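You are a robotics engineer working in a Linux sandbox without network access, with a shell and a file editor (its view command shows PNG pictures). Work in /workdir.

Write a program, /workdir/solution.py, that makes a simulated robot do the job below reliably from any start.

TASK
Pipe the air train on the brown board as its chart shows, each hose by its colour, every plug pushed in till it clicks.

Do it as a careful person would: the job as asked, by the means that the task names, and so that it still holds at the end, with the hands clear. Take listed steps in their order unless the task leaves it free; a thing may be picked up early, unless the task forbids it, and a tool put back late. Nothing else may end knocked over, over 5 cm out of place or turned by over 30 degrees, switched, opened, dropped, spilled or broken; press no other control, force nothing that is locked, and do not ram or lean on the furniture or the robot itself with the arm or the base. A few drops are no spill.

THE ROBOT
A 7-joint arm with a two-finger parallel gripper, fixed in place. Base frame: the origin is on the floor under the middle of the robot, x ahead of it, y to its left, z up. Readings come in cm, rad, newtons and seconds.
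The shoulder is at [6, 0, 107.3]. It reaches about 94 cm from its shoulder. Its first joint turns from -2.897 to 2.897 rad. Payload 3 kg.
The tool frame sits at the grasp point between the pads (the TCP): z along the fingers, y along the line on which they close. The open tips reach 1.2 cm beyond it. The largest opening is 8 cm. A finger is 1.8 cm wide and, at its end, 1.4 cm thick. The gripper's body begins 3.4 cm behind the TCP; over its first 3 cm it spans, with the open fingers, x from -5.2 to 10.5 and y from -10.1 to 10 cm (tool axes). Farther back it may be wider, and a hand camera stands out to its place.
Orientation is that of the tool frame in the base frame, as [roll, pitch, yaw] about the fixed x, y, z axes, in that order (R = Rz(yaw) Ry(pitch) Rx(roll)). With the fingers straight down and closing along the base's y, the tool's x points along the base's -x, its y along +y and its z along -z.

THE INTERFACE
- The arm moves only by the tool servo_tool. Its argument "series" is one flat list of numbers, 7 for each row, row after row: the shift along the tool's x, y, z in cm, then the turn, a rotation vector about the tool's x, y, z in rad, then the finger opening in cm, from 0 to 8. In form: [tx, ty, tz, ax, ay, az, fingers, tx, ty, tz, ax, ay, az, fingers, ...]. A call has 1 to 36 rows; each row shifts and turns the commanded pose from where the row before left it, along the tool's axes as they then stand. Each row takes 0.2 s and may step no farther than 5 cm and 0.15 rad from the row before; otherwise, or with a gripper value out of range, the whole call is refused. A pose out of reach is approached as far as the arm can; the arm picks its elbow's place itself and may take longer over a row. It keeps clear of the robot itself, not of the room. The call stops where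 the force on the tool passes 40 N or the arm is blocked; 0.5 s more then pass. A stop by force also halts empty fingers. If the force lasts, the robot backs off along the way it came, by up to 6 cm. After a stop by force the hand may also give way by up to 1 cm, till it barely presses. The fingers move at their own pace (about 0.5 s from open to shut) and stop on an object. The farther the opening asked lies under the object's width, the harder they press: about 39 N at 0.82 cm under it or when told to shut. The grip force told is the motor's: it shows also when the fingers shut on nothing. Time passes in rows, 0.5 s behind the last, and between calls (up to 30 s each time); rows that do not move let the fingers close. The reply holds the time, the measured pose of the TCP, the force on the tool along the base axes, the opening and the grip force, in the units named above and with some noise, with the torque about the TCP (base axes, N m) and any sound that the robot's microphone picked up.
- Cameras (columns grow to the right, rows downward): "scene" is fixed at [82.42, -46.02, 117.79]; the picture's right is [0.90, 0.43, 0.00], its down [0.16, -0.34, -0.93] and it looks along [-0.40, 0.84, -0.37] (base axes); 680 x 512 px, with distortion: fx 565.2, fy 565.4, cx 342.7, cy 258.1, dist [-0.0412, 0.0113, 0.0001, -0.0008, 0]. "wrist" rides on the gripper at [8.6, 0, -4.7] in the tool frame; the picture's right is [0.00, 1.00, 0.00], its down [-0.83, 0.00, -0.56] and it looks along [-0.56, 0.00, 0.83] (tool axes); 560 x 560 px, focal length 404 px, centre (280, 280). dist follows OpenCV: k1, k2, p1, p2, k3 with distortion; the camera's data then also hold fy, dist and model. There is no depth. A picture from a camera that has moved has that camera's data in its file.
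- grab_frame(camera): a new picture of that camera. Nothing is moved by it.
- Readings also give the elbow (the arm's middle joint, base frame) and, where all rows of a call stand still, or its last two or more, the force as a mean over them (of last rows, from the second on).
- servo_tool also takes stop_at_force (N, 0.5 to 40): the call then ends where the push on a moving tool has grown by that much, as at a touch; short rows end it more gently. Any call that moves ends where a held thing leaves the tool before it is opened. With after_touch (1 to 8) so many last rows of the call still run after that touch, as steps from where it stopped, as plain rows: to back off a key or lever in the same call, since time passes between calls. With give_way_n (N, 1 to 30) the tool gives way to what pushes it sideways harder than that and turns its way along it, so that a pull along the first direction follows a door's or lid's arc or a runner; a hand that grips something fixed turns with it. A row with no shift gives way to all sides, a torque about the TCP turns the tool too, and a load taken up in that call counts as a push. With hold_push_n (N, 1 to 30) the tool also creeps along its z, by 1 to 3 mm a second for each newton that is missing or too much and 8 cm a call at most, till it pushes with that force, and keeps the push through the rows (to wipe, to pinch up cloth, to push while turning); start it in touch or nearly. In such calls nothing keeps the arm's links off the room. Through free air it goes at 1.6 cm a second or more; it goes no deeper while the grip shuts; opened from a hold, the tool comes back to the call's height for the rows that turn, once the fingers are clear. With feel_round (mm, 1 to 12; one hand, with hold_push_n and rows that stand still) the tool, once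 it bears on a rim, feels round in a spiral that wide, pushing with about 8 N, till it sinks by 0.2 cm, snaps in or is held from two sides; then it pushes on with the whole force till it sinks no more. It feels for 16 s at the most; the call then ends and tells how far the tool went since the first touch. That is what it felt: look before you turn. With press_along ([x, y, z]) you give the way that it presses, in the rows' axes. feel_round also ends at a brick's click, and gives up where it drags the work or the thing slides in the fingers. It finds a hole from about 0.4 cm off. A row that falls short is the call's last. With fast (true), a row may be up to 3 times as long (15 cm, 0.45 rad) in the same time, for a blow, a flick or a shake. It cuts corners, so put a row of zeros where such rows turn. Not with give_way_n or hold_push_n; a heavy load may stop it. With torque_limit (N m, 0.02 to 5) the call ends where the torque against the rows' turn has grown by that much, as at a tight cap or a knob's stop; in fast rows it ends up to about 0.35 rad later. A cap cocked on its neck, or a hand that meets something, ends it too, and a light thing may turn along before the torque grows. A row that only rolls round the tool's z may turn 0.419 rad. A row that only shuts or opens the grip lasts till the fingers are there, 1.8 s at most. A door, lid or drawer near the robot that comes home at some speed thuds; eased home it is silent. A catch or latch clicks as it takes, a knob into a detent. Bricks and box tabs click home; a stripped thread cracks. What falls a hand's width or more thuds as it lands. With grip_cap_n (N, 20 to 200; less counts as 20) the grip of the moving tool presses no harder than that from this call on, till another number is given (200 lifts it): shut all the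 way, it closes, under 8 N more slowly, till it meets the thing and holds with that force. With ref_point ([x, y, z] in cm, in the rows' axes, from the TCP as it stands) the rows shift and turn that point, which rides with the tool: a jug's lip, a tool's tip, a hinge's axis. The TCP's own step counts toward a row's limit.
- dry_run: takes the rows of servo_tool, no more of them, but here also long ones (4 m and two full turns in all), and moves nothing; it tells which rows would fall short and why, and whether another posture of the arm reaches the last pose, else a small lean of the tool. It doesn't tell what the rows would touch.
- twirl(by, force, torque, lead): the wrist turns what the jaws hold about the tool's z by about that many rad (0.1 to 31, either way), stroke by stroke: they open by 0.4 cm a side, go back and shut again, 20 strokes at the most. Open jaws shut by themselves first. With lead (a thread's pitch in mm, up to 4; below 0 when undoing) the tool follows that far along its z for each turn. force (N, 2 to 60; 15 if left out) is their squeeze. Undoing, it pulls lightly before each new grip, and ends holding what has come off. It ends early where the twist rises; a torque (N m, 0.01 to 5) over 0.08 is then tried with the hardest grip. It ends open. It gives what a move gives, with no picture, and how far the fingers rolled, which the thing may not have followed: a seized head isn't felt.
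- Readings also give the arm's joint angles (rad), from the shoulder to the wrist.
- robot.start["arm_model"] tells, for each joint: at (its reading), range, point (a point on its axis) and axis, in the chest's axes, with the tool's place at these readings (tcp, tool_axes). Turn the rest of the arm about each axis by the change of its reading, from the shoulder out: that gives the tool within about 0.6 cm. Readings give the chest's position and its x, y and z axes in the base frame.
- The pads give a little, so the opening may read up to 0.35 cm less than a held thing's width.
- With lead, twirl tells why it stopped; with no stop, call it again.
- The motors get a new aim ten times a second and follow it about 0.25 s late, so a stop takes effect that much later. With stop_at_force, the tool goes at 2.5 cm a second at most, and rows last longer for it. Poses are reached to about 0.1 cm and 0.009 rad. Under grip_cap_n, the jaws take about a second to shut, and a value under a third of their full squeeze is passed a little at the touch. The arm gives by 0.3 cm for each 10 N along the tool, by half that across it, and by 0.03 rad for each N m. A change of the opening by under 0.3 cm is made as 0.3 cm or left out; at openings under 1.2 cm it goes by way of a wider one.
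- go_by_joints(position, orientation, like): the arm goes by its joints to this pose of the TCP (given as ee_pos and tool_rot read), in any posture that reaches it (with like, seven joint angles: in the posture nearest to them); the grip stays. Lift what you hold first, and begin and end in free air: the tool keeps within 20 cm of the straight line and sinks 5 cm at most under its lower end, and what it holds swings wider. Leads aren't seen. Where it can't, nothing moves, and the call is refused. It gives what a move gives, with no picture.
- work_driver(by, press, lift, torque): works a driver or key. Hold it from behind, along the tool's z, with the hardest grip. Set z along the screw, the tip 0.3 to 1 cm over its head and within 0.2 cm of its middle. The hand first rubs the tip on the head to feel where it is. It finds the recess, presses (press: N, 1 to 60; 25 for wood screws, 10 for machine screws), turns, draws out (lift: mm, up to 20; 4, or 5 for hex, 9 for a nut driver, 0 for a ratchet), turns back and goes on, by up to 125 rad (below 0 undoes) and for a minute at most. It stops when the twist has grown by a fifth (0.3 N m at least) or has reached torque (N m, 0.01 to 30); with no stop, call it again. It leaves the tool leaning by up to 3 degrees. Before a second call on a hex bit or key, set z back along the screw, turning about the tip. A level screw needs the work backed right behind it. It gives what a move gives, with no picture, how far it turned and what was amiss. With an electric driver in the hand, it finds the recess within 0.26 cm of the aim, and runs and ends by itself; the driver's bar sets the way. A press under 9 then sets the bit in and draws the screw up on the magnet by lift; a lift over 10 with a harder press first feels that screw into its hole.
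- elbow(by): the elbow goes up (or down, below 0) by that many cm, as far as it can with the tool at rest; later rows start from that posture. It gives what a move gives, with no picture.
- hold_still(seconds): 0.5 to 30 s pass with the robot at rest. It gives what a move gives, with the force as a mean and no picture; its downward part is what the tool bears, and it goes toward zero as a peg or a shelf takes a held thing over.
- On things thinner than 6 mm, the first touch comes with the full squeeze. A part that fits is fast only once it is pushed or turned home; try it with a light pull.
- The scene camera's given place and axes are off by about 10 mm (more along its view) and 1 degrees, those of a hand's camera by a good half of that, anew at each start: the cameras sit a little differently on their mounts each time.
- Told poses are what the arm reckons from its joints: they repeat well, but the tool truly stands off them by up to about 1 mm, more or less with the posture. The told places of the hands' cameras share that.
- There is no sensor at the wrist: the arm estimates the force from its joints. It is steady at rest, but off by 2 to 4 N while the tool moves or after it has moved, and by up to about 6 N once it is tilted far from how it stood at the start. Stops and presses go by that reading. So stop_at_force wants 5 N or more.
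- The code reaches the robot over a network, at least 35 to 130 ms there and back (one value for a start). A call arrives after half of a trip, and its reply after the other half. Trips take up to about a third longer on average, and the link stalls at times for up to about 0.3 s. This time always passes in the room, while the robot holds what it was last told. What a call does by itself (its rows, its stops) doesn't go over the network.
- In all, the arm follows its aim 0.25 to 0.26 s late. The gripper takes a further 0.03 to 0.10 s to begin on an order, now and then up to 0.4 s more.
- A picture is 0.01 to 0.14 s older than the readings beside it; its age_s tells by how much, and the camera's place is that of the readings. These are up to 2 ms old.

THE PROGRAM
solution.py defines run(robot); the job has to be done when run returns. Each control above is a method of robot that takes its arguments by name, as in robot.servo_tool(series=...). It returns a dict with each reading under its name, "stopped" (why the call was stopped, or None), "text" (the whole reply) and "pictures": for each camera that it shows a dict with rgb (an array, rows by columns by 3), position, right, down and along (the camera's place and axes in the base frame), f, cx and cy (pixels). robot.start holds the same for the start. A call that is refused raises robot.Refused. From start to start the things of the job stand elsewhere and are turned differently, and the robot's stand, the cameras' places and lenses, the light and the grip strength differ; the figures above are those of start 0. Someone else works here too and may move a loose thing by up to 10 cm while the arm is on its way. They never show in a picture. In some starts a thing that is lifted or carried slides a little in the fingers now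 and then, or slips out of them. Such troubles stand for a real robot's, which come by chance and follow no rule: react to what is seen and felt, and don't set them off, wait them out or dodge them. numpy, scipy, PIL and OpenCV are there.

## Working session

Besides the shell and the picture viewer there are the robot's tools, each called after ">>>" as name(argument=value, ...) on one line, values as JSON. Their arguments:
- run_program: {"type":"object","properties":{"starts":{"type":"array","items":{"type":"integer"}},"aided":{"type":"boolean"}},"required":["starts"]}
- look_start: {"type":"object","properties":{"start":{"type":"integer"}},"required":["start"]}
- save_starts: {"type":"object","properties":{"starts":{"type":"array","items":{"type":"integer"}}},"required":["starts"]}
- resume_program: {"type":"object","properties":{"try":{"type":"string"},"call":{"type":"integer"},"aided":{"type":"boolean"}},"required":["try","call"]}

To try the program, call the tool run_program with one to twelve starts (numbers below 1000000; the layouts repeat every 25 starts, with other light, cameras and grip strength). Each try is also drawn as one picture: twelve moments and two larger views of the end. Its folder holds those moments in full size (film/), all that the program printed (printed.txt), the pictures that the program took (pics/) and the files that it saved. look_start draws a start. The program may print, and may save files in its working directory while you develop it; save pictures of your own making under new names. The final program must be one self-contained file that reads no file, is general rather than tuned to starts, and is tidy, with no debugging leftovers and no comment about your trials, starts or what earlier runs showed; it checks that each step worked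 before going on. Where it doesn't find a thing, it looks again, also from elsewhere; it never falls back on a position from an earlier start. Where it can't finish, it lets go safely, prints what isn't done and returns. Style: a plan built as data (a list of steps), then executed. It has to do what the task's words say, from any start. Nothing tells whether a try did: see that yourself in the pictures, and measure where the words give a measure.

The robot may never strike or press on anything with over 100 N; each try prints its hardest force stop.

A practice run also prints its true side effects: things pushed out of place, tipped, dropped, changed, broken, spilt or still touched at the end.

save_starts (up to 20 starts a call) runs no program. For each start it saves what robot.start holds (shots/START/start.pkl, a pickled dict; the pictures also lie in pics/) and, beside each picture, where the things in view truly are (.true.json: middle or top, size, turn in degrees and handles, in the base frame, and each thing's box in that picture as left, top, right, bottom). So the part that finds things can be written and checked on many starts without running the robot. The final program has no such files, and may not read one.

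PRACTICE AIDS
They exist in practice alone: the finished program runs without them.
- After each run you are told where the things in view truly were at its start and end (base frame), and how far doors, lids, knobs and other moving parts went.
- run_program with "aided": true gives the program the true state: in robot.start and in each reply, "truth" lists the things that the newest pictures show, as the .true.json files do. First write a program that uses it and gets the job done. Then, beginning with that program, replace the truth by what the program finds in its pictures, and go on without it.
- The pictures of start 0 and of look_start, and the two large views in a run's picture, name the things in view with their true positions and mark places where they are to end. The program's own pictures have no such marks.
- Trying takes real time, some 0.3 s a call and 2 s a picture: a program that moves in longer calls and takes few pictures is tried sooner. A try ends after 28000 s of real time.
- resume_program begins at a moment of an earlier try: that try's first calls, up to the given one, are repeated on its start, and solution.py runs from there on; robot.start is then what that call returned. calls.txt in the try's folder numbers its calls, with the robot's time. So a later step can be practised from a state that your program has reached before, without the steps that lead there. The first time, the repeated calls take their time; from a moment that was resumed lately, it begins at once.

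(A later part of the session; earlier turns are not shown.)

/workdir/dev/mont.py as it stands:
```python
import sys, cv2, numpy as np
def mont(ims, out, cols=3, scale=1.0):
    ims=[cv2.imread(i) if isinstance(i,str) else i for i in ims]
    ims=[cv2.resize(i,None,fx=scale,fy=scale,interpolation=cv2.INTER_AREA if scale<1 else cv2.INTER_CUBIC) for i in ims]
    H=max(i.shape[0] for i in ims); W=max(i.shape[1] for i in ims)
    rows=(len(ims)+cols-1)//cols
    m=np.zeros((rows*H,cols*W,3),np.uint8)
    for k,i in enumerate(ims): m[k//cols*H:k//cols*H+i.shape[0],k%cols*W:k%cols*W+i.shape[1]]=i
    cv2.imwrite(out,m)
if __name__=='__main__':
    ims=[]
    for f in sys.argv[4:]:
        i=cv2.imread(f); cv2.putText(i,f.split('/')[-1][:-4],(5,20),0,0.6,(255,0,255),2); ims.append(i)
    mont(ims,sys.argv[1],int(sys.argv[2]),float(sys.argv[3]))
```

```bash
cd /workdir; cat runs/016_start0/dbg.txt
```

```text
[ 32.6 #31 v9] board [35.24 50.41 74.02] shoulder [ 14.95 -56.32  33.28] mount [ 0.2   0.16 -0.64]
[ 63.1 #59 v17] >> {'red': 1, 'yellow': 1, 'blue': 3, 'green': 1, 'black': 1}
[ 76.3 #71 v20] sight red [17, 18, 19] 850 [([13.4, -17.9, 0.7], [1.0, 0.09, -0.0]), ([13.8, -13.0, 0.7], [1.0, 0.09, -0.0])] truth [[13.7, -13.0, 0.7], [13.3, -17.9, 0.7]] 1.1s
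[ 76.3 #71 v20] grasp None 0.2s
[ 76.3 #71 v20] handle [ -4.7  -18.75   0.32] z [ 0.  0. -1.] x [-0.76  0.65  0.  ] 0.6s
[ 76.3 #71 v20] pull [-26.   4.   0.] turn 0 0.8s
[ 76.3 #71 v20] >>   pulling the red hose clear
[123.9 #106 v25] sight red [22, 23, 24] 251 [([-12.6, -8.6, 0.8], [0.66, 0.75, 0.03])] truth [[-12.7, -8.4, 0.8], [-22.2, -17.8, -21.2]] 1.0s
[123.9 #106 v25] grasp None 0.1s
[123.9 #106 v25] handle [-19.61 -15.84   0.32] z [ 0.  0. -1.] x [0.68 0.73 0.  ] 0.2s
[123.9 #106 v25] pull [-4.  2. -0.] turn -20 0.2s
[123.9 #106 v25] >>   pulling the red hose clear
[156.0 #131 v30] sight red [27, 28, 29] 271 [([-14.8, -9.3, 0.8], [0.8, 0.6, 0.03])] truth [[-14.8, -9.3, 0.8], [-26.3, -17.5, -20.7]] 1.1s
[156.0 #131 v30] grasp None 0.1s
[156.0 #131 v30] handle [-19.42 -12.61   0.32] z [ 0.  0. -1.] x [-0.86 -0.51  0.  ] 0.2s
[156.0 #131 v30] pull [ 4.  0. -0.] turn -20 0.2s
[156.0 #131 v30] >>   pulling the red hose clear
[188.2 #156 v35] sight red [32, 33, 34] 273 [([-10.3, -10.2, 0.7], [0.84, 0.53, 0.05])] truth [[-10.4, -10.1, 0.8], [-22.4, -17.7, -20.8]] 1.0s
[188.2 #156 v35] grasp None 0.1s
[188.2 #156 v35] handle [-22.49 -18.21   0.32] z [ 0.  0. -1.] x [-0.78 -0.62  0.  ] 0.3s
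[188.2 #156 v35] pull [-4.  4. -0.] turn -20 0.3s
[188.2 #156 v35] >>   pulling the red hose clear
[219.1 #180 v40] sight red [37, 38, 39] 256 [([-14.0, -8.9, 0.7], [0.77, 0.64, 0.04])] truth [[-14.0, -8.9, 0.8], [-25.3, -17.4, -20.8]] 1.0s
[219.1 #180 v40] grasp None 0.1s
[219.1 #180 v40] >> trouble: no plug of the red hose can be grasped
[231.4 #190 v43] sight red [40, 41, 42] 249 [([-14.0, -8.9, 0.7], [0.77, 0.64, 0.05])] truth [[-14.0, -8.9, 0.8], [-25.3, -17.4, -20.8]] 1.0s
[231.4 #190 v43] grasp None 0.1s
[231.4 #190 v43] handle [-20.23 -13.72   0.32] z [ 0.  0. -1.] x [-0.82 -0.58  0.  ] 0.2s
[231.4 #190 v43] pull [-4.  0. -0.] turn -20 0.2s
[231.4 #190 v43] >>   pulling the red hose clear
[262.0 #214 v48] sight red [45, 46, 47] 292 [([-17.0, -10.8, 0.8], [0.86, 0.51, 0.04])] truth [[-17.1, -10.8, 0.8], [-29.3, -17.7, -20.7]] 1.1s
[262.0 #214 v48] grasp None 0.1s
[262.0 #214 v48] handle [-25.68 -15.67   0.32] z [ 0.  0. -1.] x [-0.82 -0.57  0.  ] 0.2s
[262.0 #214 v48] pull [-4.  0. -0.] turn -20 0.2s
[262.0 #214 v48] >>   pulling the red hose clear
[292.9 #238 v53] sight red [50, 51, 52] 344 [([-20.1, -13.2, 0.8], [0.92, 0.38, 0.03])] truth [[-20.2, -13.1, 0.8], [-33.3, -18.4, -20.8]] 1.0s
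[292.9 #238 v53] grasp None 0.1s
[292.9 #238 v53] handle [-30.94 -17.62   0.32] z [ 0.  0. -1.] x [-0.88 -0.48  0.  ] 0.2s
[292.9 #238 v53] pull [-4.  2. -0.] turn -20 0.2s
[292.9 #238 v53] >>   pulling the red hose clear
[324.7 #263 v58] sight red [55, 56, 57] 316 [([-23.8, -12.4, 0.8], [0.9, 0.43, 0.03])] truth [[-23.9, -12.4, 0.8], [-37.0, -18.2, -20.8]] 1.0s
[324.7 #263 v58] grasp None 0.1s
[324.7 #263 v58] handle [-34.14 -17.19   0.32] z [ 0.  0. -1.] x [-0.88 -0.48  0.  ] 0.1s
[324.7 #263 v58] pull [-4.  2. -0.] turn -20 0.2s
[324.7 #263 v58] >>   pulling the red hose clear
[357.0 #289 v63] sight red [60, 61, 62] 316 [([-27.4, -12.0, 0.8], [0.89, 0.45, 0.03])] truth [[-27.5, -12.0, 0.8], [-40.0, -18.5, -20.8]] 0.9s
[357.0 #289 v63] grasp None 0.1s
[357.0 #289 v63] >> trouble: no plug of the red hose can be grasped
[369.0 #299 v66] sight red [63, 64, 65] 304 [([-27.4, -12.0, 0.8], [0.89, 0.45, 0.04])] truth [[-27.5, -12.0, 0.8], [-40.0, -18.5, -20.8]] 0.9s
[369.0 #299 v66] grasp None 0.1s
[369.0 #299 v66] handle [-36.24 -16.28   0.32] z [ 0.  0. -1.] x [-0.87 -0.49  0.  ] 0.4s
[369.0 #299 v66] pull [ 4.  0. -0.] turn -20 0.2s
[369.0 #299 v66] >>   pulling the red hose clear
[399.8 #323 v71] sight red [68, 69, 70] 343 [([-22.7, -14.2, 0.7], [0.95, 0.32, 0.05])] truth [[-22.7, -14.1, 0.8], [-36.1, -18.7, -20.8]] 1.0s
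[399.8 #323 v71] grasp None 0.1s
[399.8 #323 v71] handle [-31.21 -16.94   0.32] z [ 0.  0. -1.] x [-0.93 -0.36  0.  ] 0.4s
[399.8 #323 v71] pull [ 4.  2. -0.] turn -20 0.2s
[399.8 #323 v71] >>   pulling the red hose clear
[447.8 #360 v76] sight red [73, 74, 75] 280 [([-18.9, -12.1, 0.7], [0.9, 0.43, 0.05])] truth [[-19.0, -12.2, 0.8], [-31.8, -18.3, -20.8]] 0.9s
[447.8 #360 v76] grasp None 0.1s
[447.8 #360 v76] handle [-25.92 -15.34   0.32] z [ 0.  0. -1.] x [-0.89 -0.46  0.  ] 0.2s
[447.8 #360 v76] pull [ 4.  2. -0.] turn -20 0.2s
[447.8 #360 v76] >>   pulling the red hose clear
[480.3 #386 v81] sight red [78, 79, 80] 280 [([-15.1, -10.3, 0.7], [0.84, 0.54, 0.05])] truth [[-15.2, -10.3, 0.8], [-27.4, -17.6, -20.8]] 1.0s
[480.3 #386 v81] grasp None 0.1s
[480.3 #386 v81] handle [-22.23 -14.66   0.32] z [ 0.  0. -1.] x [-0.87 -0.49  0.  ] 0.2s
[480.3 #386 v81] pull [-4. -0. -0.] turn -20 0.2s
[480.3 #386 v81] >>   pulling the red hose clear
[512.2 #412 v86] sight red [83, 84, 85] 304 [([-18.4, -11.9, 0.8], [0.89, 0.45, 0.04])] truth [[-18.5, -11.8, 0.8], [-31.1, -18.1, -20.8]] 0.9s
[512.2 #412 v86] grasp None 0.1s
[512.2 #412 v86] >> trouble: no plug of the red hose can be grasped
[524.2 #422 v89] sight red [86, 87, 88] 293 [([-18.4, -11.9, 0.7], [0.9, 0.44, 0.06])] truth [[-18.5, -11.8, 0.8], [-31.1, -18.1, -20.8]] 0.8s
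[524.2 #422 v89] grasp None 0.1s
[524.2 #422 v89] handle [-27.29 -16.1    0.32] z [ 0.  0. -1.] x [-0.87 -0.49  0.  ] 0.2s
[524.2 #422 v89] pull [-4.  0. -0.] turn -20 0.2s
[524.2 #422 v89] >>   pulling the red hose clear
[555.3 #447 v94] sight red [91, 92, 93] 358 [([-21.7, -14.0, 0.8], [0.94, 0.34, 0.02])] truth [[-21.7, -14.0, 0.8], [-35.0, -18.6, -20.8]] 0.8s
[555.3 #447 v94] grasp None 0.1s
[555.3 #447 v94] handle [-38.51 -20.7    0.32] z [ 0.  0. -1.] x [-0.9  -0.44  0.  ] 0.4s
[555.3 #447 v94] pull [ 0.  4. -0.] turn -20 0.2s
[555.3 #447 v94] >>   pulling the red hose clear
[577.0 #464 v96]    go_by_joints [] the force on the tool passed its limit at 40 N (the readings are from after the stop); the [1.1, 0.3, 2.0] w 0.51
[578.2 #464 v96] >> trouble: a move ended early (the force on the tool passed its limit at 40 N (the readings are from after the stop); the commanded pose is now the measured one)
[600.6 #481 v99] sight red [96, 97, 98] 314 [([-21.0, -14.4, 0.7], [0.92, 0.38, 0.04])] truth [[-21.1, -14.5, 0.8], [-33.6, -18.8, -21.2]] 0.8s
[600.6 #481 v99] grasp None 0.1s
[600.6 #481 v99] handle [-30.27 -17.99   0.32] z [ 0.  0. -1.] x [-0.91 -0.42  0.  ] 0.4s
[600.6 #481 v99] pull [ 0.  4. -0.] turn -20 0.2s
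[600.6 #481 v99] >>   pulling the red hose clear
[633.0 #507 v104] sight red [101, 102, 103] 291 [([-21.4, -10.4, 0.8], [0.84, 0.54, 0.04])] truth [[-21.5, -10.3, 0.8], [-33.5, -18.0, -20.8]] 1.0s
[633.0 #507 v104] grasp None 0.1s
[633.0 #507 v104] handle [-29.   -15.07   0.32] z [ 0.  0. -1.] x [-0.87 -0.5   0.  ] 0.4s
[633.0 #507 v104] pull [4. 0. 0.] turn -40 0.2s
[633.0 #507 v104] >>   pulling the red hose clear
[666.6 #534 v109] sight red [106, 107, 108] 297 [([-17.1, -11.4, 0.8], [0.86, 0.5, 0.05])] truth [[-17.1, -11.3, 0.8], [-29.3, -18.0, -20.7]] 1.0s
[666.6 #534 v109] grasp None 0.1s
[666.6 #534 v109] handle [-20.35 -13.44   0.92] z [ 0.14  0.07 -0.99] x [-0.89 -0.42 -0.16] 0.1s
[666.6 #534 v109] pull [ 3.99 -1.97  0.  ] turn -20 0.2s
[666.6 #534 v109] >>   pulling the red hose clear
[698.6 #560 v114] sight red [111, 112, 113] 334 [([-12.4, -14.8, 0.8], [0.95, 0.3, 0.04])] truth [[-12.5, -14.7, 0.8], [-25.8, -18.6, -20.9]] 1.0s
[698.6 #560 v114] grasp None 0.1s
[698.6 #560 v114] handle [-24.57 -18.71   0.32] z [ 0.  0. -1.] x [-0.92 -0.38  0.  ] 0.5s
[698.6 #560 v114] pull [-2.  4. -0.] turn -20 0.2s
[698.6 #560 v114] >>   pulling the red hose clear
[746.5 #596 v119] sight red [116, 117, 118] 300 [([-14.7, -11.8, 0.8], [0.88, 0.46, 0.04])] truth [[-14.7, -11.8, 0.8], [-27.3, -18.4, -20.8]] 0.9s
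[746.5 #596 v119] grasp None 0.1s
[746.5 #596 v119] >> trouble: no plug of the red hose can be grasped
[760.4 #608 v122] sight yellow [119, 120, 121] 830 [([21.3, -15.4, 0.7], [-0.96, -0.28, -0.02]), ([20.7, -10.6, 0.7], [-0.96, -0.27, -0.03])] truth [[21.2, -15.3, 0.7], [20.6, -10.5, 0.7]] 1.3s
[760.4 #608 v122] grasp None 0.2s
[760.4 #608 v122] handle [39.15 -9.14  0.32] z [ 0.17  0.39 -0.91] x [-0.35 -0.83 -0.42] 0.9s
[760.4 #608 v122] pull [22. -6. -0.] turn -20 0.9s
[760.4 #608 v122] >>   pulling the yellow hose clear
[798.1 #636 v127] sight yellow [124, 125, 126] 1018 [([43.2, -10.4, 0.8], [-1.0, 0.07, -0.03]), ([42.3, -16.5, 0.8], [-1.0, 0.0, -0.05])] truth [[42.2, -16.4, 0.7], [43.0, -10.3, 0.7]] 1.1s
[798.1 #636 v127] grasp None 0.2s
[798.1 #636 v127] handle [ 60.54 -15.83   0.32] z [ 0.  0. -1.] x [-0.84 -0.54  0.  ] 0.9s
[798.1 #636 v127] pull [4. 2. 0.] turn 0 0.4s
[798.1 #636 v127] >>   pulling the yellow hose clear
[830.3 #661 v132] sight yellow [129, 130, 131] 1223 [([47.6, -9.8, 0.8], [-1.0, -0.01, -0.04]), ([47.1, -18.5, 0.8], [-0.97, -0.23, -0.04])] truth [[47.0, -18.5, 0.7], [47.5, -9.7, 0.7]] 1.0s
[830.3 #661 v132] grasp None 0.2s
[830.3 #661 v132] handle [ 65.18 -13.92   0.32] z [ 0.  0. -1.] x [-0.77 -0.64  0.  ] 0.6s
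[830.3 #661 v132] pull [ 0. 12.  0.] turn 40 0.4s
[830.3 #661 v132] >>   pulling the yellow hose clear
[863.0 #686 v137] sight yellow [134, 135, 136] 866 [([54.5, -17.1, 0.8], [-0.62, -0.79, 0.01]), ([50.6, -11.8, 0.7], [-0.7, -0.71, 0.03]), ([30.5, -4.6, 6.1], [0.69, -0.55, 0.47]), ([31.5, -5.1, 6.9], [0.51, -0.53, 0.68]), ([29.5, -3.9, 5.2], [0.7, -0.52, 0.49])] truth [[54.4, -17.0, 0.7], [50.5, -11.8, 0.7]] 1.4s
[863.0 #686 v137] grasp (array([ 54.52, -17.07,   0.77]), 'way', array([-0.  , -0.01, -1.  ]), 'slant 45', 3.4, 'side', -1) 0.2s
[876.9 #696 v139] held yellow [1.78 0.05 3.01] th 45.7 ay 2.2 w 1.38
[890.0 #706 v140] held yellow [1.86 0.02 2.95] th 45.8 ay 1.3 w 1.38
[890.0 #706 v140] placement FOAM OUT yaw 50 side -1 [-1.24  1.27  1.36  2.46 -0.89  0.58 -0.91]
[893.9 #709 v141] held yellow [1.82 0.02 2.99] th 46.3 ay 1.2 w 1.38
[895.9 #712 v141]    servo_tool [] stopped in row 9: the force on the tool changed by as much as was asked; the commanded pos [1.4, 0.5, 4.6] w 1.38
[898.6 #712 v141]     tip [ 0.03  0.02 -0.44] tilt [0.1 0.3] F [1. 1. 5.]
[898.6 #713 v141]    servo_tool ['heard: snap']  [-1.4, 0.5, 15.3] w 1.38
[900.4 #713 v141]     tip [ 0.02  0.02 -1.44] tilt [-0.1  0.6] F [-1. -1. 15.]
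[903.7 #715 v141] >> yellow plug clicked into FOAM OUT
[919.9 #729 v144] sight yellow [141, 142, 143] 227 [([23.8, -3.8, 4.0], [0.22, 0.13, -0.97]), ([27.6, -2.8, 3.2], [0.66, 0.55, -0.51])] truth [[29.5, 0.0, 12.1], [23.7, -3.8, 4.0]] 0.6s
[919.9 #729 v144] grasp None 0.2s
[919.9 #729 v144] handle [22.6  -4.38  8.85] z [-0.01  1.    0.03] x [-0.3  -0.03  0.95] 0.1s
[919.9 #729 v144] pull [-0.35 -3.87  0.  ] turn -40 0.1s
[919.9 #729 v144] >>   pulling the yellow hose clear
[932.6 #737 v144] >>    a move was refused (it found no way there; nothing moved)
[955.2 #755 v146]    servo_tool [] stopped in row 12: the force on the tool changed by as much as was asked; the commanded po [-1.1, 1.4, 11.1] w 0.48
[981.3 #775 v149] sight yellow [146, 147, 148] 265 [([23.8, -4.1, 3.9], [0.22, 0.11, -0.97]), ([27.6, -2.7, 3.2], [0.67, 0.54, -0.51])] truth [[29.5, 0.0, 12.1], [23.7, -4.0, 3.9]] 0.7s
[981.3 #775 v149] grasp None 0.2s
[981.3 #775 v149] handle [22.58 -4.51  8.64] z [ 0.01  1.   -0.03] x [-0.29  0.03  0.96] 0.2s
[981.3 #775 v149] pull [-0.35 -3.87  0.  ] turn -40 0.2s
[981.3 #775 v149] >>   pulling the yellow hose clear
[994.4 #783 v149] >>    a move was refused (it found no way there; nothing moved)
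[1017.5 #802 v151]    servo_tool [] stopped in row 12: the force on the tool changed by as much as was asked; the commanded po [-0.4, 0.2, 11.3] w 0.48
[1044.2 #823 v154] sight yellow [151, 152, 153] 241 [([23.8, -3.8, 4.0], [0.22, 0.14, -0.97]), ([27.7, -2.8, 3.3], [0.64, 0.58, -0.5])] truth [[29.5, 0.0, 12.1], [23.7, -3.7, 3.9]] 0.8s
[1044.2 #823 v154] grasp None 0.3s
[1044.2 #823 v154] handle [22.35 -4.36  9.48] z [-0.02  1.    0.07] x [-0.33 -0.07  0.94] 0.2s
[1044.2 #823 v154] pull [ 4.47 -9.71  0.  ] turn 60 2.4s
[1044.2 #823 v154] >>   pulling the yellow hose clear
[1062.1 #835 v156] >> trouble: the arm finds no clear way to its next pose
[1077.6 #849 v159] sight yellow [156, 157, 158] 231 [([23.9, -3.9, 4.0], [0.22, 0.13, -0.97])] truth [[29.5, 0.0, 12.1], [23.7, -3.9, 3.9]] 0.8s
[1077.6 #849 v159] grasp None 0.3s
[1077.6 #849 v159] handle [22.36 -4.47  9.62] z [-0.03  1.    0.09] x [-0.35 -0.09  0.93] 0.1s
[1077.6 #849 v159] pull [-0.36 -3.88  0.  ] turn -40 0.2s
[1077.6 #849 v159] >>   pulling the yellow hose clear
[1090.9 #857 v159] >>    a move was refused (it found no way there; nothing moved)
[1114.1 #876 v161]    servo_tool [] stopped in row 12: the force on the tool changed by as much as was asked; the commanded po [-1.3, 0.0, 9.9] w 0.51
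[1139.9 #896 v164] sight yellow [161, 162, 163] 230 [([23.8, -3.9, 4.0], [0.23, 0.12, -0.97]), ([27.6, -2.9, 3.5], [0.07, 0.53, -0.85])] truth [[29.5, 0.0, 12.1], [23.7, -3.8, 3.9]] 0.6s
[1139.9 #896 v164] grasp None 0.3s
[1139.9 #896 v164] handle [24.14 -7.05  6.81] z [-0.    0.43 -0.9 ] x [ 0.01 -0.9  -0.43] 0.3s
[1139.9 #896 v164] pull [-1.8  -4.07  0.  ] turn -40 0.2s
[1139.9 #896 v164] >>   pulling the yellow hose clear
[1155.1 #906 v166] >> trouble: the fingers closed to 0.00 cm
[1170.0 #920 v169] sight yellow [166, 167, 168] 261 [([23.7, -4.0, 3.9], [0.22, 0.12, -0.97]), ([27.8, -2.7, 3.2], [0.64, 0.58, -0.5])] truth [[29.5, 0.0, 12.1], [23.7, -3.9, 3.8]] 0.8s
[1170.0 #920 v169] grasp None 0.3s
[1170.0 #920 v169] handle [22.32 -4.47  9.27] z [-0.03  1.    0.07] x [-0.33 -0.08  0.94] 0.1s
[1170.0 #920 v169] pull [-0.36 -3.88  0.  ] turn -40 0.2s
[1170.0 #920 v169] >>   pulling the yellow hose clear
[1182.0 #927 v169] >>    a move was refused (it found no way there; nothing moved)
[1204.2 #945 v171]    servo_tool [] stopped in row 12: the force on the tool changed by as much as was asked; the commanded po [-1.1, -0.5, 5.6] w 0.46
[1229.0 #965 v174] sight yellow [171, 172, 173] 224 [([23.8, -4.2, 3.8], [0.23, 0.1, -0.97]), ([27.9, -2.7, 3.2], [0.62, 0.6, -0.51])] truth [[29.5, 0.0, 12.1], [23.7, -4.1, 3.8]] 0.9s
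[1229.0 #965 v174] grasp None 0.3s
[1229.0 #965 v174] handle [22.41 -4.6   9.31] z [-0.03  0.99  0.1 ] x [-0.29 -0.1   0.95] 0.2s
[1229.0 #965 v174] pull [ 0.35 -3.86  0.  ] turn 40 0.2s
[1229.0 #965 v174] >>   pulling the yellow hose clear
[1243.1 #975 v176] >> trouble: the arm finds no clear way to its next pose
[1258.6 #989 v179] sight yellow [176, 177, 178] 231 [([23.9, -4.1, 3.9], [0.23, 0.11, -0.97]), ([27.8, -2.7, 3.2], [0.64, 0.59, -0.49])] truth [[29.5, 0.0, 12.1], [23.8, -4.1, 3.9]] 0.8s
[1258.6 #989 v179] grasp None 0.3s
[1258.6 #989 v179] handle [22.41 -4.51  9.27] z [-0.02  1.    0.06] x [-0.3  -0.06  0.95] 0.1s
[1258.6 #989 v179] pull [ 4.47 -9.72  0.  ] turn 60 2.9s
[1258.6 #989 v179] >>   pulling the yellow hose clear
[1276.7 #1001 v181] >> trouble: the arm finds no clear way to its next pose
[1292.3 #1015 v184] sight yellow [181, 182, 183] 234 [([23.9, -4.1, 3.9], [0.23, 0.11, -0.97]), ([23.6, -5.2, 5.9], [-0.05, -0.68, 0.73]), ([27.6, -2.8, 3.4], [0.05, 0.55, -0.83])] truth [[29.5, 0.0, 12.1], [23.8, -4.1, 3.9]] 0.9s
[1292.3 #1015 v184] grasp None 0.3s
[1292.3 #1015 v184] handle [21.07 -5.08 13.4 ] z [-0.07  0.98  0.19] x [-0.33 -0.2   0.92] 0.1s
[1292.3 #1015 v184] pull [ 0. -6.  0.] turn 0 0.1s
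[1292.3 #1015 v184] >>   pulling the yellow hose clear
[1308.2 #1028 v186]    servo_tool [] stopped in row 20: the force on the tool passed its limit at 40 N (the readings are from a [2.3, -0.7, 5.7] w 0.46
[1328.3 #1042 v189] sight yellow [186, 187, 188] 225 [([24.1, -5.8, 2.4], [0.25, 0.06, -0.97])] truth [[29.5, 0.0, 12.1], [24.0, -5.8, 2.3]] 0.8s
[1328.3 #1042 v189] grasp None 0.3s
[1328.3 #1042 v189] handle [22.46 -6.05  8.02] z [ 0.04  1.   -0.09] x [-0.4   0.1   0.91] 0.1s
[1328.3 #1042 v189] pull [ 0. -4.  0.] turn -0 0.1s
[1328.3 #1042 v189] >>   pulling the yellow hose clear
[1343.6 #1054 v191] >> trouble: the arm finds no clear way to its next pose
[1362.0 #1069 v194] sight green [191, 192, 193] 294 [([50.9, -8.0, 0.8], [0.39, -0.92, 0.0]), ([53.5, -5.9, 0.9], [0.29, -0.95, 0.13])] truth [[50.9, -8.0, 0.8], [53.5, -5.9, 1.0]] 0.9s
[1362.0 #1069 v194] grasp None 0.2s
[1362.0 #1069 v194] handle [52.16 -1.55  0.32] z [ 0.  0. -1.] x [-0.26  0.97  0.  ] 0.3s
[1362.0 #1069 v194] pull [ 0. -4. -0.] turn 20 0.4s
[1362.0 #1069 v194] >>   pulling the green hose clear
[1402.1 #1099 v199] sight green [196, 197, 198] 372 [([50.6, -11.1, 0.8], [0.35, -0.93, 0.01]), ([54.1, -9.7, 0.9], [0.32, -0.94, 0.09])] truth [[50.5, -11.2, 0.8], [54.1, -9.7, 0.9]] 0.9s
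[1402.1 #1099 v199] grasp (array([54.11, -9.7 ,  0.87]), 'way', array([ 0.03, -0.09, -1.  ]), 'slant 39', 3.4, 'side', -1) 0.2s
[1414.1 #1108 v201] held green [ 1.91 -0.05  3.01] th 40.3 ay 2.0 w 1.45
[1423.4 #1116 v202] held green [ 2.39 -0.05  2.38] th 41.2 ay 0.3 w 1.45
[1423.4 #1116 v202] placement METER IN yaw 50 side -1 [ 0.65  0.35 -0.55  2.27  1.31  1.14 -2.48]
[1427.3 #1119 v203] held green [ 2.12 -0.06  2.75] th 40.5 ay -0.1 w 1.45
[1431.5 #1122 v203]     tip [ 0.06  0.01 -0.46] tilt [ 0.1 -0. ] F [ 2. -1.  8.]
[1431.5 #1123 v203]    servo_tool ['heard: snap']  [-0.8, -2.0, 16.4] w 1.45
[1433.3 #1123 v203]     tip [ 0.02  0.06 -1.43] tilt [-0.4  0.4] F [ 1. -2. 16.]
[1437.0 #1125 v203] >> green plug clicked into METER IN
[1450.0 #1137 v206] sight green [203, 204, 205] 197 [([33.0, -3.9, 3.6], [0.18, 0.13, -0.98])] truth [[32.9, -3.9, 3.6], [36.2, 0.1, 10.1]] 0.5s
[1450.0 #1137 v206] grasp None 0.3s
[1450.0 #1137 v206] handle [36.2  -0.06 12.81] z [ 0.    1.   -0.07] x [-0.03  0.07  1.  ] 0.1s
[1450.0 #1137 v206] pull [ 5.65 -7.87  0.  ] turn -40 0.1s
[1450.0 #1137 v206] >>   pulling the green hose clear
[1468.8 #1152 v208] >> trouble: the arm finds no clear way to its next pose
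[1490.5 #1170 v211] sight green [208, 209, 210] 196 [([33.5, -4.7, 3.5], [0.18, 0.12, -0.98])] truth [[33.4, -4.7, 3.6], [36.3, 0.0, 10.1]] 0.3s
[1490.5 #1170 v211] grasp None 0.3s
[1490.5 #1170 v211] handle [36.17 -0.11 13.67] z [0.   1.   0.08] x [ 0.   -0.08  1.  ] 0.1s
[1490.5 #1170 v211] pull [ 8.35 -1.87  0.  ] turn 40 0.1s
[1490.5 #1170 v211] >>   pulling the green hose clear
[1509.2 #1186 v213]    go_by_joints ['heard: pop']  [1.0, -1.7, 4.0] w 0.51
[1512.8 #1189 v213]    servo_tool [] stopped in row 23: the arm was blocked (hand on something outside); the commanded pose is  [-0.7, -2.1, 3.4] w 0.51
[1540.1 #1207 v216] >> trouble: the green plug doesn't stand in METER IN
[1551.0 #1217 v219] sight green [216, 217, 218] 344 [([42.9, -2.5, 1.2], [0.48, -0.88, -0.06]), ([44.8, -1.0, 1.9], [0.33, -0.94, -0.01]), ([42.0, -0.3, 1.5], [-0.17, 0.99, 0.04])] truth [[42.9, -2.5, 1.2], [44.7, -1.0, 1.9]] 0.9s
[1551.0 #1217 v219] grasp None 0.3s
[1551.0 #1217 v219] handle [44.69 -0.7   1.94] z [-0.25  0.71 -0.66] x [-0.22  0.62  0.75] 0.8s
[1551.0 #1217 v219] pull [ 10. -10.   0.] turn 0 0.9s
[1551.0 #1217 v219] >>   pulling the green hose clear
[1586.9 #1244 v224] sight green [221, 222, 223] 429 [([54.7, -10.8, 0.7], [0.3, -0.95, 0.01]), ([42.7, -12.2, 0.8], [-0.21, -0.98, -0.03])] truth [[42.6, -12.3, 0.8], [54.6, -10.9, 0.8]] 0.7s
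[1586.9 #1244 v224] grasp (array([ 54.68, -10.84,   0.73]), 'way', array([ 0.  , -0.01, -1.  ]), 'slant 45', 3.4, 'side', -1) 0.2s
[1598.7 #1253 v226] held green [ 1.71 -0.06  3.04] th 45.0 ay 1.3 w 1.43
[1608.1 #1261 v227] held green [ 2.17 -0.05  2.48] th 45.4 ay 0.1 w 1.43
[1612.3 #1266 v228] held green [ 2.08 -0.04  2.58] th 46.9 ay -0.3 w 1.43
[1612.3 #1266 v228] placement METER IN yaw 40 side -1 [ 0.58  0.25 -0.38  2.35  1.35  0.85 -2.36]
[1616.4 #1269 v229] held green [ 2.08 -0.06  2.57] th 47.0 ay -0.5 w 1.43
[1618.2 #1272 v229]    servo_tool [] stopped in row 7: the force on the tool changed by as much as was asked; the commanded pos [3.2, -1.7, 1.0] w 1.38
[1620.2 #1272 v229]     tip [-0.01 -0.06 -0.12] tilt [0.1 0.2] F [3. 1. 1.]
[1620.2 #1273 v229]    servo_tool [] stopped in row 4: it sank and bears again, or is held from two sides; the commanded pose i [2.4, -1.1, 2.0] w 1.38
[1632.7 #1273 v229]     tip [ 0.23 -0.25 -0.8 ] tilt [-0.6  1.8] F [2. 1. 2.]
[1633.4 #1274 v229]     tip [ 0.25 -0.26 -0.78] tilt [0.  0.2] F [ 2. -0.  1.]
[1635.2 #1275 v229]     tip [ 0.26 -0.23 -0.86] tilt [-0.3  0.4] F [-0. -6. 23.]
[1637.1 #1276 v229]     tip [ 0.3  -0.27 -0.88] tilt [ 1.2 -1.4] F [-2. -8. 28.]
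[1637.1 #1277 v229]    servo_tool ['heard: snap']  [-4.1, -2.6, 27.2] w 1.38
[1639.9 #1277 v229]     tip [ 0.26 -0.21 -1.42] tilt [-2.1  2.8] F [-1. -5. 27.]
[1643.6 #1279 v229] >> green plug clicked into METER IN
[1656.6 #1291 v232] sight green [229, 230, 231] 253 [([31.8, -3.0, 3.6], [0.18, 0.07, -0.98])] truth [[31.7, -2.9, 3.6], [36.3, 0.0, 10.1]] 0.6s
[1656.6 #1291 v232] grasp None 0.3s
[1656.6 #1291 v232] handle [36.26 -0.08 13.32] z [ 0.    0.92 -0.39] x [ 0.   -0.39 -0.92] 0.1s
[1656.6 #1291 v232] pull [ 8.53 -3.81  0.  ] turn 40 0.6s
[1656.6 #1291 v232] >>   pulling the green hose clear
[1670.2 #1302 v234]    go_by_joints ['heard: pop']  [-1.2, 2.3, -27.8] w 0.46
[1671.1 #1303 v234]    go_by_joints [] the force on the tool passed its limit at 40 N (the readings are from after the stop); the [-4.9, 5.4, -21.9] w 0.48
[1672.2 #1303 v234] >> trouble: a move ended early (the force on the tool passed its limit at 40 N (the readings are from after the stop); the commanded pose is now the measured one)
[1689.0 #1317 v237] >> trouble: the green plug doesn't stand in METER IN
[1708.2 #1332 v240] sight green [237, 238, 239] 0 [] truth [[30.7, -3.4, 3.5], [35.3, 0.6, 10.3]] 0.4s
[1719.9 #1342 v243] sight green [240, 241, 242] 0 [] truth [[30.7, -3.4, 3.5], [35.3, 0.6, 10.3]] 0.4s
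[1729.8 #1351 v246] sight green [243, 244, 245] 330 [([30.8, -3.4, 3.6], [0.25, -0.01, -0.97])] truth [[30.7, -3.4, 3.5], [35.3, 0.6, 10.3]] 0.9s
[1741.5 #1361 v249] sight green [246, 247, 248] 262 [([30.8, -3.4, 3.5], [0.25, -0.02, -0.97])] truth [[30.7, -3.4, 3.5], [35.3, 0.6, 10.3]] 0.8s
[1741.5 #1361 v249] grasp None 0.2s
[1741.5 #1361 v249] handle [35.04  0.7  13.07] z [ 0.04  0.81 -0.59] x [ 0.05 -0.59 -0.81] 0.2s
[1741.5 #1361 v249] pull [ 1.49 -9.81  0.  ] turn -40 0.2s
[1741.5 #1361 v249] >>   pulling the green hose clear
[1758.9 #1372 v251] >> trouble: the arm finds no clear way to its next pose
[1776.1 #1388 v254] sight blue [251, 252, 253] 615 [([43.8, 3.1, 0.9], [-0.47, -0.88, -0.01]), ([45.5, 1.1, 0.8], [-0.61, -0.79, -0.04])] truth [[45.4, 1.1, 0.7], [43.6, 3.1, 0.7]] 1.3s
[1776.1 #1388 v254] grasp None 0.1s
[1776.1 #1388 v254] handle [49.65  1.28  6.88] z [ 0.08  0.09 -0.99] x [-0.1  -0.99 -0.1 ] 0.8s
[1776.1 #1388 v254] pull [  6. -12.   0.] turn 0 1.2s
[1776.1 #1388 v254] >>   pulling the blue hose clear
[1785.4 #1394 v256] >> trouble: the blue hose is no longer where it was
[1797.2 #1406 v259] sight blue [256, 257, 258] 599 [([43.8, 3.1, 0.9], [-0.46, -0.89, 0.01]), ([45.5, 1.1, 0.9], [-0.6, -0.8, -0.03])] truth [[45.4, 1.1, 0.7], [43.6, 3.1, 0.7]] 1.2s
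[1797.2 #1406 v259] grasp None 0.1s
[1797.2 #1406 v259] handle [55.67 17.21  0.32] z [-0.3   0.68 -0.67] x [-0.27  0.61  0.74] 0.8s
[1797.2 #1406 v259] pull [  6. -12.   0.] turn 0 1.3s
[1797.2 #1406 v259] >>   pulling the blue hose clear
[1842.6 #1440 v264] sight blue [261, 262, 263] 519 [([43.3, -1.7, 0.9], [-0.9, -0.43, -0.05]), ([48.3, -9.1, 0.7], [-0.71, -0.7, 0.0])] truth [[48.2, -9.1, 0.7], [43.1, -1.6, 0.7]] 0.9s
[1851.6 #1449 v267] sight blue [264, 265, 266] 809 [([43.2, -1.6, 0.7], [-0.81, -0.56, 0.17]), ([48.3, -9.1, 0.8], [-0.72, -0.69, -0.06])] truth [[48.2, -9.1, 0.7], [43.1, -1.6, 0.7]] 0.9s
[1851.6 #1449 v267] grasp None 0.2s
[1851.6 #1449 v267] handle [60.94  3.62  0.32] z [ 0.  0. -1.] x [0.43 0.9  0.  ] 0.6s
[1851.6 #1449 v267] pull [ 2. -4.  0.] turn 0 0.4s
[1851.6 #1449 v267] >>   pulling the blue hose clear
[1887.7 #1475 v272] sight blue [269, 270, 271] 542 [([44.4, -1.7, 0.9], [-0.97, -0.25, -0.05]), ([50.5, -13.2, 0.7], [-0.69, -0.72, 0.01])] truth [[50.3, -13.2, 0.7], [44.2, -1.6, 0.7]] 0.8s
[1887.7 #1475 v272] grasp None 0.2s
[1887.7 #1475 v272] handle [56.06 -7.41  0.32] z [ 0.  0. -1.] x [-0.71 -0.71  0.  ] 0.3s
[1887.7 #1475 v272] pull [ 0. -4.  0.] turn -0 0.3s
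[1887.7 #1475 v272] >>   pulling the blue hose clear
[1916.7 #1499 v277] sight blue [274, 275, 276] 470 [([44.2, -1.8, 0.7], [-1.0, -0.02, -0.02]), ([50.6, -17.3, 0.7], [-0.68, -0.73, -0.03])] truth [[50.5, -17.3, 0.7], [44.2, -1.8, 0.7]] 0.9s
[1916.7 #1499 v277] grasp None 0.2s
[1916.7 #1499 v277] handle [ 53.55 -14.03   0.32] z [ 0.  0. -1.] x [0.68 0.73 0.  ] 0.1s
[1916.7 #1499 v277] pull [4. 0. 0.] turn 0 0.3s
[1916.7 #1499 v277] >>   pulling the blue hose clear
[1950.4 #1525 v282] sight blue [279, 280, 281] 535 [([46.9, -3.6, 0.8], [-0.99, -0.13, -0.04]), ([54.6, -17.3, 0.7], [-0.63, -0.77, 0.01])] truth [[54.5, -17.2, 0.7], [46.8, -3.4, 0.7]] 0.8s
[1950.4 #1525 v282] grasp (array([ 54.59, -17.32,   0.73]), 'way', array([-0.  , -0.01, -1.  ]), 'slant 45', 3.4, 'side', -1) 0.2s
[1963.4 #1535 v284] held blue [ 1.8  -0.13  3.01] th 46.3 ay -0.9 w 1.38
[1977.1 #1545 v285] held blue [ 1.84 -0.11  2.95] th 46.5 ay -1.0 w 1.38
[1977.1 #1545 v285] placement DRYER OUT yaw 50 side -1 [-0.89  0.95  1.25  2.63 -1.12  0.1  -0.41]
[1981.0 #1548 v286] held blue [ 1.57 -0.13  3.25] th 46.9 ay -1.2 w 1.38
[1982.8 #1551 v286]    servo_tool [] stopped in row 7: the force on the tool changed by as much as was asked; the commanded pos [0.9, 0.8, 2.2] w 1.38
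[1984.8 #1551 v286]     tip [-0.04 -0.02 -0.06] tilt [-0.2  0.2] F [0. 1. 2.]
[1984.8 #1552 v286]    servo_tool [] stopped in row 4: it sank and bears again, or is held from two sides; the commanded pose i [2.3, 0.3, 2.4] w 1.38
[2001.9 #1552 v286]     tip [-0.08  0.28 -1.03] tilt [-0.7  1.1] F [1. 2. 2.]
[2002.7 #1553 v286]     tip [-0.09  0.26 -1.02] tilt [-0.3  0.2] F [1. 1. 3.]
[2002.7 #1554 v286]    servo_tool ['heard: snap']  [1.0, -3.0, 22.5] w 1.38
[2004.4 #1554 v286]     tip [-0.13  0.27 -1.54] tilt [-0.2  0.5] F [ 3. -1. 22.]
[2008.2 #1556 v286] >> blue plug clicked into DRYER OUT
[2031.3 #1573 v289] sight blue [286, 287, 288] 186 [([7.9, -4.4, 5.3], [0.14, 0.2, -0.97])] truth [[12.4, 0.0, 12.1], [7.8, -4.5, 5.4]] 0.3s
[2031.3 #1573 v289] grasp (array([ 7.88, -4.44,  5.32]), 'way', array([-0.59,  0.8 ,  0.08]), 'slant 49', 2.3, 'side', 0) 0.3s
[2044.3 #1583 v291] held blue [ 1.88 -0.15  3.39] th 53.8 ay -1.7 w 1.45
[2051.1 #1589 v292] held blue [ 1.89 -0.12  3.41] th 53.7 ay -1.0 w 1.43
[2051.1 #1589 v292] placement FLOW IN yaw 0 side 0 [-0.51  1.13  1.48  2.62 -2.21  1.06  1.65]
[2054.9 #1592 v293] held blue [ 2.01 -0.11  3.34] th 51.0 ay -0.9 w 1.43
[2059.1 #1595 v293]     tip [ 0.08  0.06 -0.44] tilt [-0.   0.2] F [ 1. -0. 10.]
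[2060.9 #1596 v293]     tip [ 0.04  0.02 -0.86] tilt [0.1 0.7] F [ 4. -1. 21.]
[2062.8 #1597 v293]     tip [-0.01 -0.03 -0.93] tilt [ 0.1 -2. ] F [ 5. -3. 28.]
[2062.8 #1598 v293]    servo_tool ['heard: snap']  [1.6, -5.6, 27.0] w 1.38
[2065.6 #1598 v293]     tip [ 0.03  0.05 -1.54] tilt [0.1 3.9] F [ 5. -3. 27.]
[2069.5 #1600 v293] >> blue plug clicked into FLOW IN
[2082.4 #1613 v296] sight black [293, 294, 295] 924 [] truth [[-27.5, -8.2, 0.7]] 1.5s
[2082.4 #1613 v296] grasp None 0.0s
[2082.4 #1613 v296] handle [-25.7   -1.46   0.32] z [ 0.  0. -1.] x [0.15 0.99 0.  ] 0.3s
[2082.4 #1613 v296] pull [-4. -0. -0.] turn 20 0.1s
[2082.4 #1613 v296] >>   pulling the black hose clear
[2130.5 #1651 v301] sight black [298, 299, 300] 1040 [([-32.4, -7.4, 1.0], [-0.45, -0.88, 0.14])] truth [[-32.6, -7.3, 0.7]] 1.5s
[2143.0 #1660 v304] sight black [301, 302, 303] 1233 [([-32.5, -7.3, 0.8], [-0.51, -0.86, 0.01]), ([-6.2, -2.5, 7.4], [0.74, 0.29, 0.61]), ([-7.4, -4.5, 10.6], [0.58, 0.7, 0.43])] truth [[-32.6, -7.3, 0.7]] 1.3s
[2143.0 #1660 v304] grasp (array([-32.51,  -7.35,   0.77]), 'way', array([-0.01, -0.01, -1.  ]), 'slant 45', 3.4, 'side', 0) 0.1s
[2156.3 #1670 v306] held black [ 1.77 -0.11  2.9 ] th 46.7 ay -0.9 w 1.38
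[2172.7 #1683 v307] held black [ 1.57 -0.08  3.17] th 46.2 ay 0.4 w 1.38
[2172.7 #1683 v307] placement DRYER IN yaw 0 side 0 [-0.8   1.    1.5   2.68 -2.31  0.82  1.62]
[2176.6 #1686 v308] held black [ 1.62 -0.08  3.11] th 45.5 ay 0.3 w 1.38
[2178.4 #1689 v308]    servo_tool [] stopped in row 8: the force on the tool changed by as much as was asked; the commanded pos [0.4, -1.1, 2.4] w 1.38
[2180.5 #1689 v308]     tip [ 0.03  0.01 -0.06] tilt [-0. -0.] F [ 1. -0.  2.]
[2180.5 #1690 v308]    servo_tool [] stopped in row 4: it sank and bears again, or is held from two sides; the commanded pose i [0.8, -0.3, 2.7] w 1.38
[2187.7 #1690 v308]     tip [ 0.02  0.01 -0.8 ] tilt [0.5 1.6] F [1. 0. 3.]
[2188.5 #1691 v308]     tip [ 0.02  0.02 -0.8 ] tilt [0.1 0.1] F [ 1. -1.  3.]
[2190.2 #1692 v308]     tip [ 0.03  0.01 -0.98] tilt [0.3 0.7] F [ 3. -2. 24.]
[2190.2 #1693 v308]    servo_tool ['heard: snap']  [1.9, -1.6, 26.9] w 1.38
[2192.2 #1693 v308]     tip [ 0.03 -0.01 -1.5 ] tilt [ 0.1 -2.2] F [ 2.  0. 27.]
[2195.5 #1695 v308] >> black plug clicked into DRYER IN
[2219.6 #1711 v310] >>   no view: a move was refused (it found no way there; nothing moved)
[2263.0 #1748 v318] >> not done: ['FLOW OUT', 'FOAM IN', 'TRAP IN', 'TRAP OUT', 'METER IN']
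```

View /workdir/runs/016_start0/film.png

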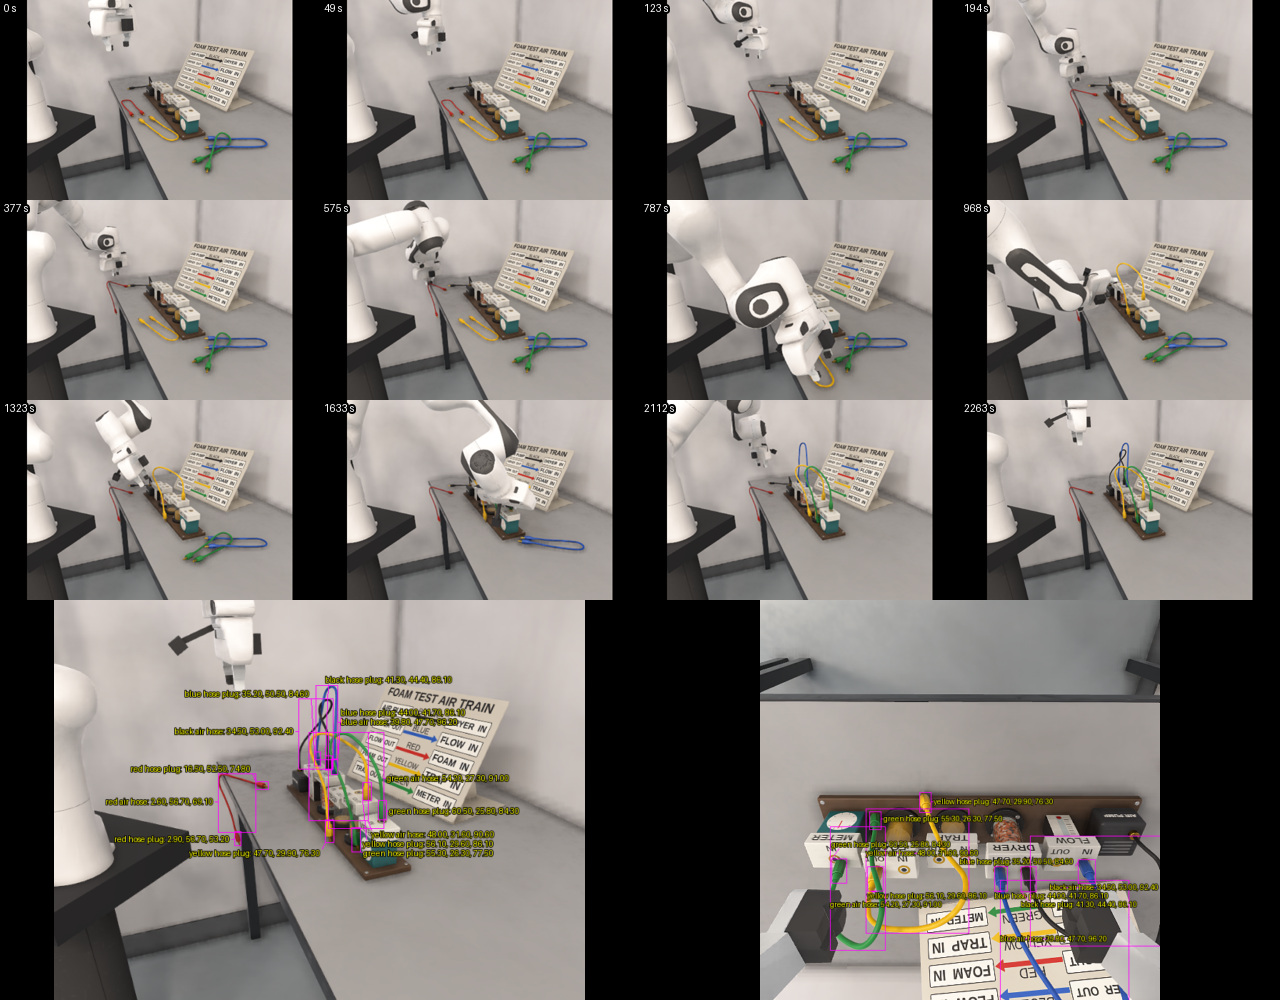

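```bash
cd /workdir; cat dev/ld2.py; ls runs/016_start0/pics | head -8; ls runs/016_start0/pics | wc -l; cat runs/016_start0/pics/$(ls runs/016_start0/pics | grep json | sed -n 5p); head -5 runs/016_start0/calls.txt; cat dev/ld.py
```

```text
exec(open('/workdir/dev/ld.py').read())
def draw(v,plugs,size=None):
    im=np.ascontiguousarray(v.rgb[...,::-1]); k=1
    if size:
        c=np.clip(v.project(plugs[0].at(2.4))[0].astype(int)-size//2,0,560-size); k=400/size
        im=cv2.resize(im[c[1]:c[1]+size,c[0]:c[0]+size],(400,400),interpolation=cv2.INTER_CUBIC)
    else: c=np.zeros(2)
    for p in plugs:
        for x in v.project(outline(p,v)[0])[0]: cv2.circle(im,tuple((((x-c+0.5)*k-0.5)*8).astype(int).tolist()),6,(255,255,0),-1,cv2.LINE_AA,3)
    return im
def truth_plugs(v,origin,colour):
    return [origin.R.T@(np.array(t['centre'])-origin.p) for t in v.truth if t['name']==colour+' hose plug']
000_scene.json
000_scene.png
000_wrist.json
000_wrist.png
004_wrist.json
004_wrist.png
008_wrist.json
008_wrist.png
640
{"position": [27.56, 47.18, 107.0], "right": [0.0863, 0.9963, -0.0005], "down": [0.8803, -0.0761, 0.4682], "along": [0.4665, -0.0408, -0.8836], "f": 403.9, "cx": 280.0, "cy": 280.0, "age_s": 0.046}1 1.9 s go_by_joints
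2 3.0 s go_by_joints
3 4.2 s hold_still
4 4.2 s grab_frame
5 5.4 s go_by_joints
import pickle,time,sys,glob
sys.path.insert(0,'/workdir/dev')
from mont import mont
for f in sorted(glob.glob('/workdir/dev/src/[a-z]_*.py')): exec(compile(open(f).read(),f,'exec'))
np.set_printoptions(precision=2,suppress=True,linewidth=170)
ID=Pose(np.zeros(3),np.eye(3))
def old_views(d,mount=np.zeros(6),origin=ID):
    out=[]; last=None
    st=pickle.load(open('/workdir/shots/%d/start.pkl'%(int(d.split('start')[1])%25),'rb'))
    nominal=compose(inverse(Pose(np.array(st['ee_pos']),Rot.from_euler('xyz',st['tool_rot']).as_matrix())),told_pose(st['pictures']['wrist']))
    for t,r in pickle.load(open(d+'/log.pkl','rb')):
        if 'ee_pos' in r: last=r
        if t.startswith('shot') and 'wrist' in r['pictures']:
            told=compose(inverse(origin),told_pose(r['pictures']['wrist']))
            v=View(r['pictures']['wrist'],compose(told,Pose(mount[:3],turn(mount[3:]))),compose(told,inverse(nominal)),last['opening']); v.tag=t; v.truth=r.get('truth'); out.append(v)
            v.read=compose(inverse(origin),Pose(np.array(last['ee_pos']),Rot.from_euler('xyz',last['tool_rot']).as_matrix())); v.age=r['pictures']['wrist'].get('age_s')
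    return out
```

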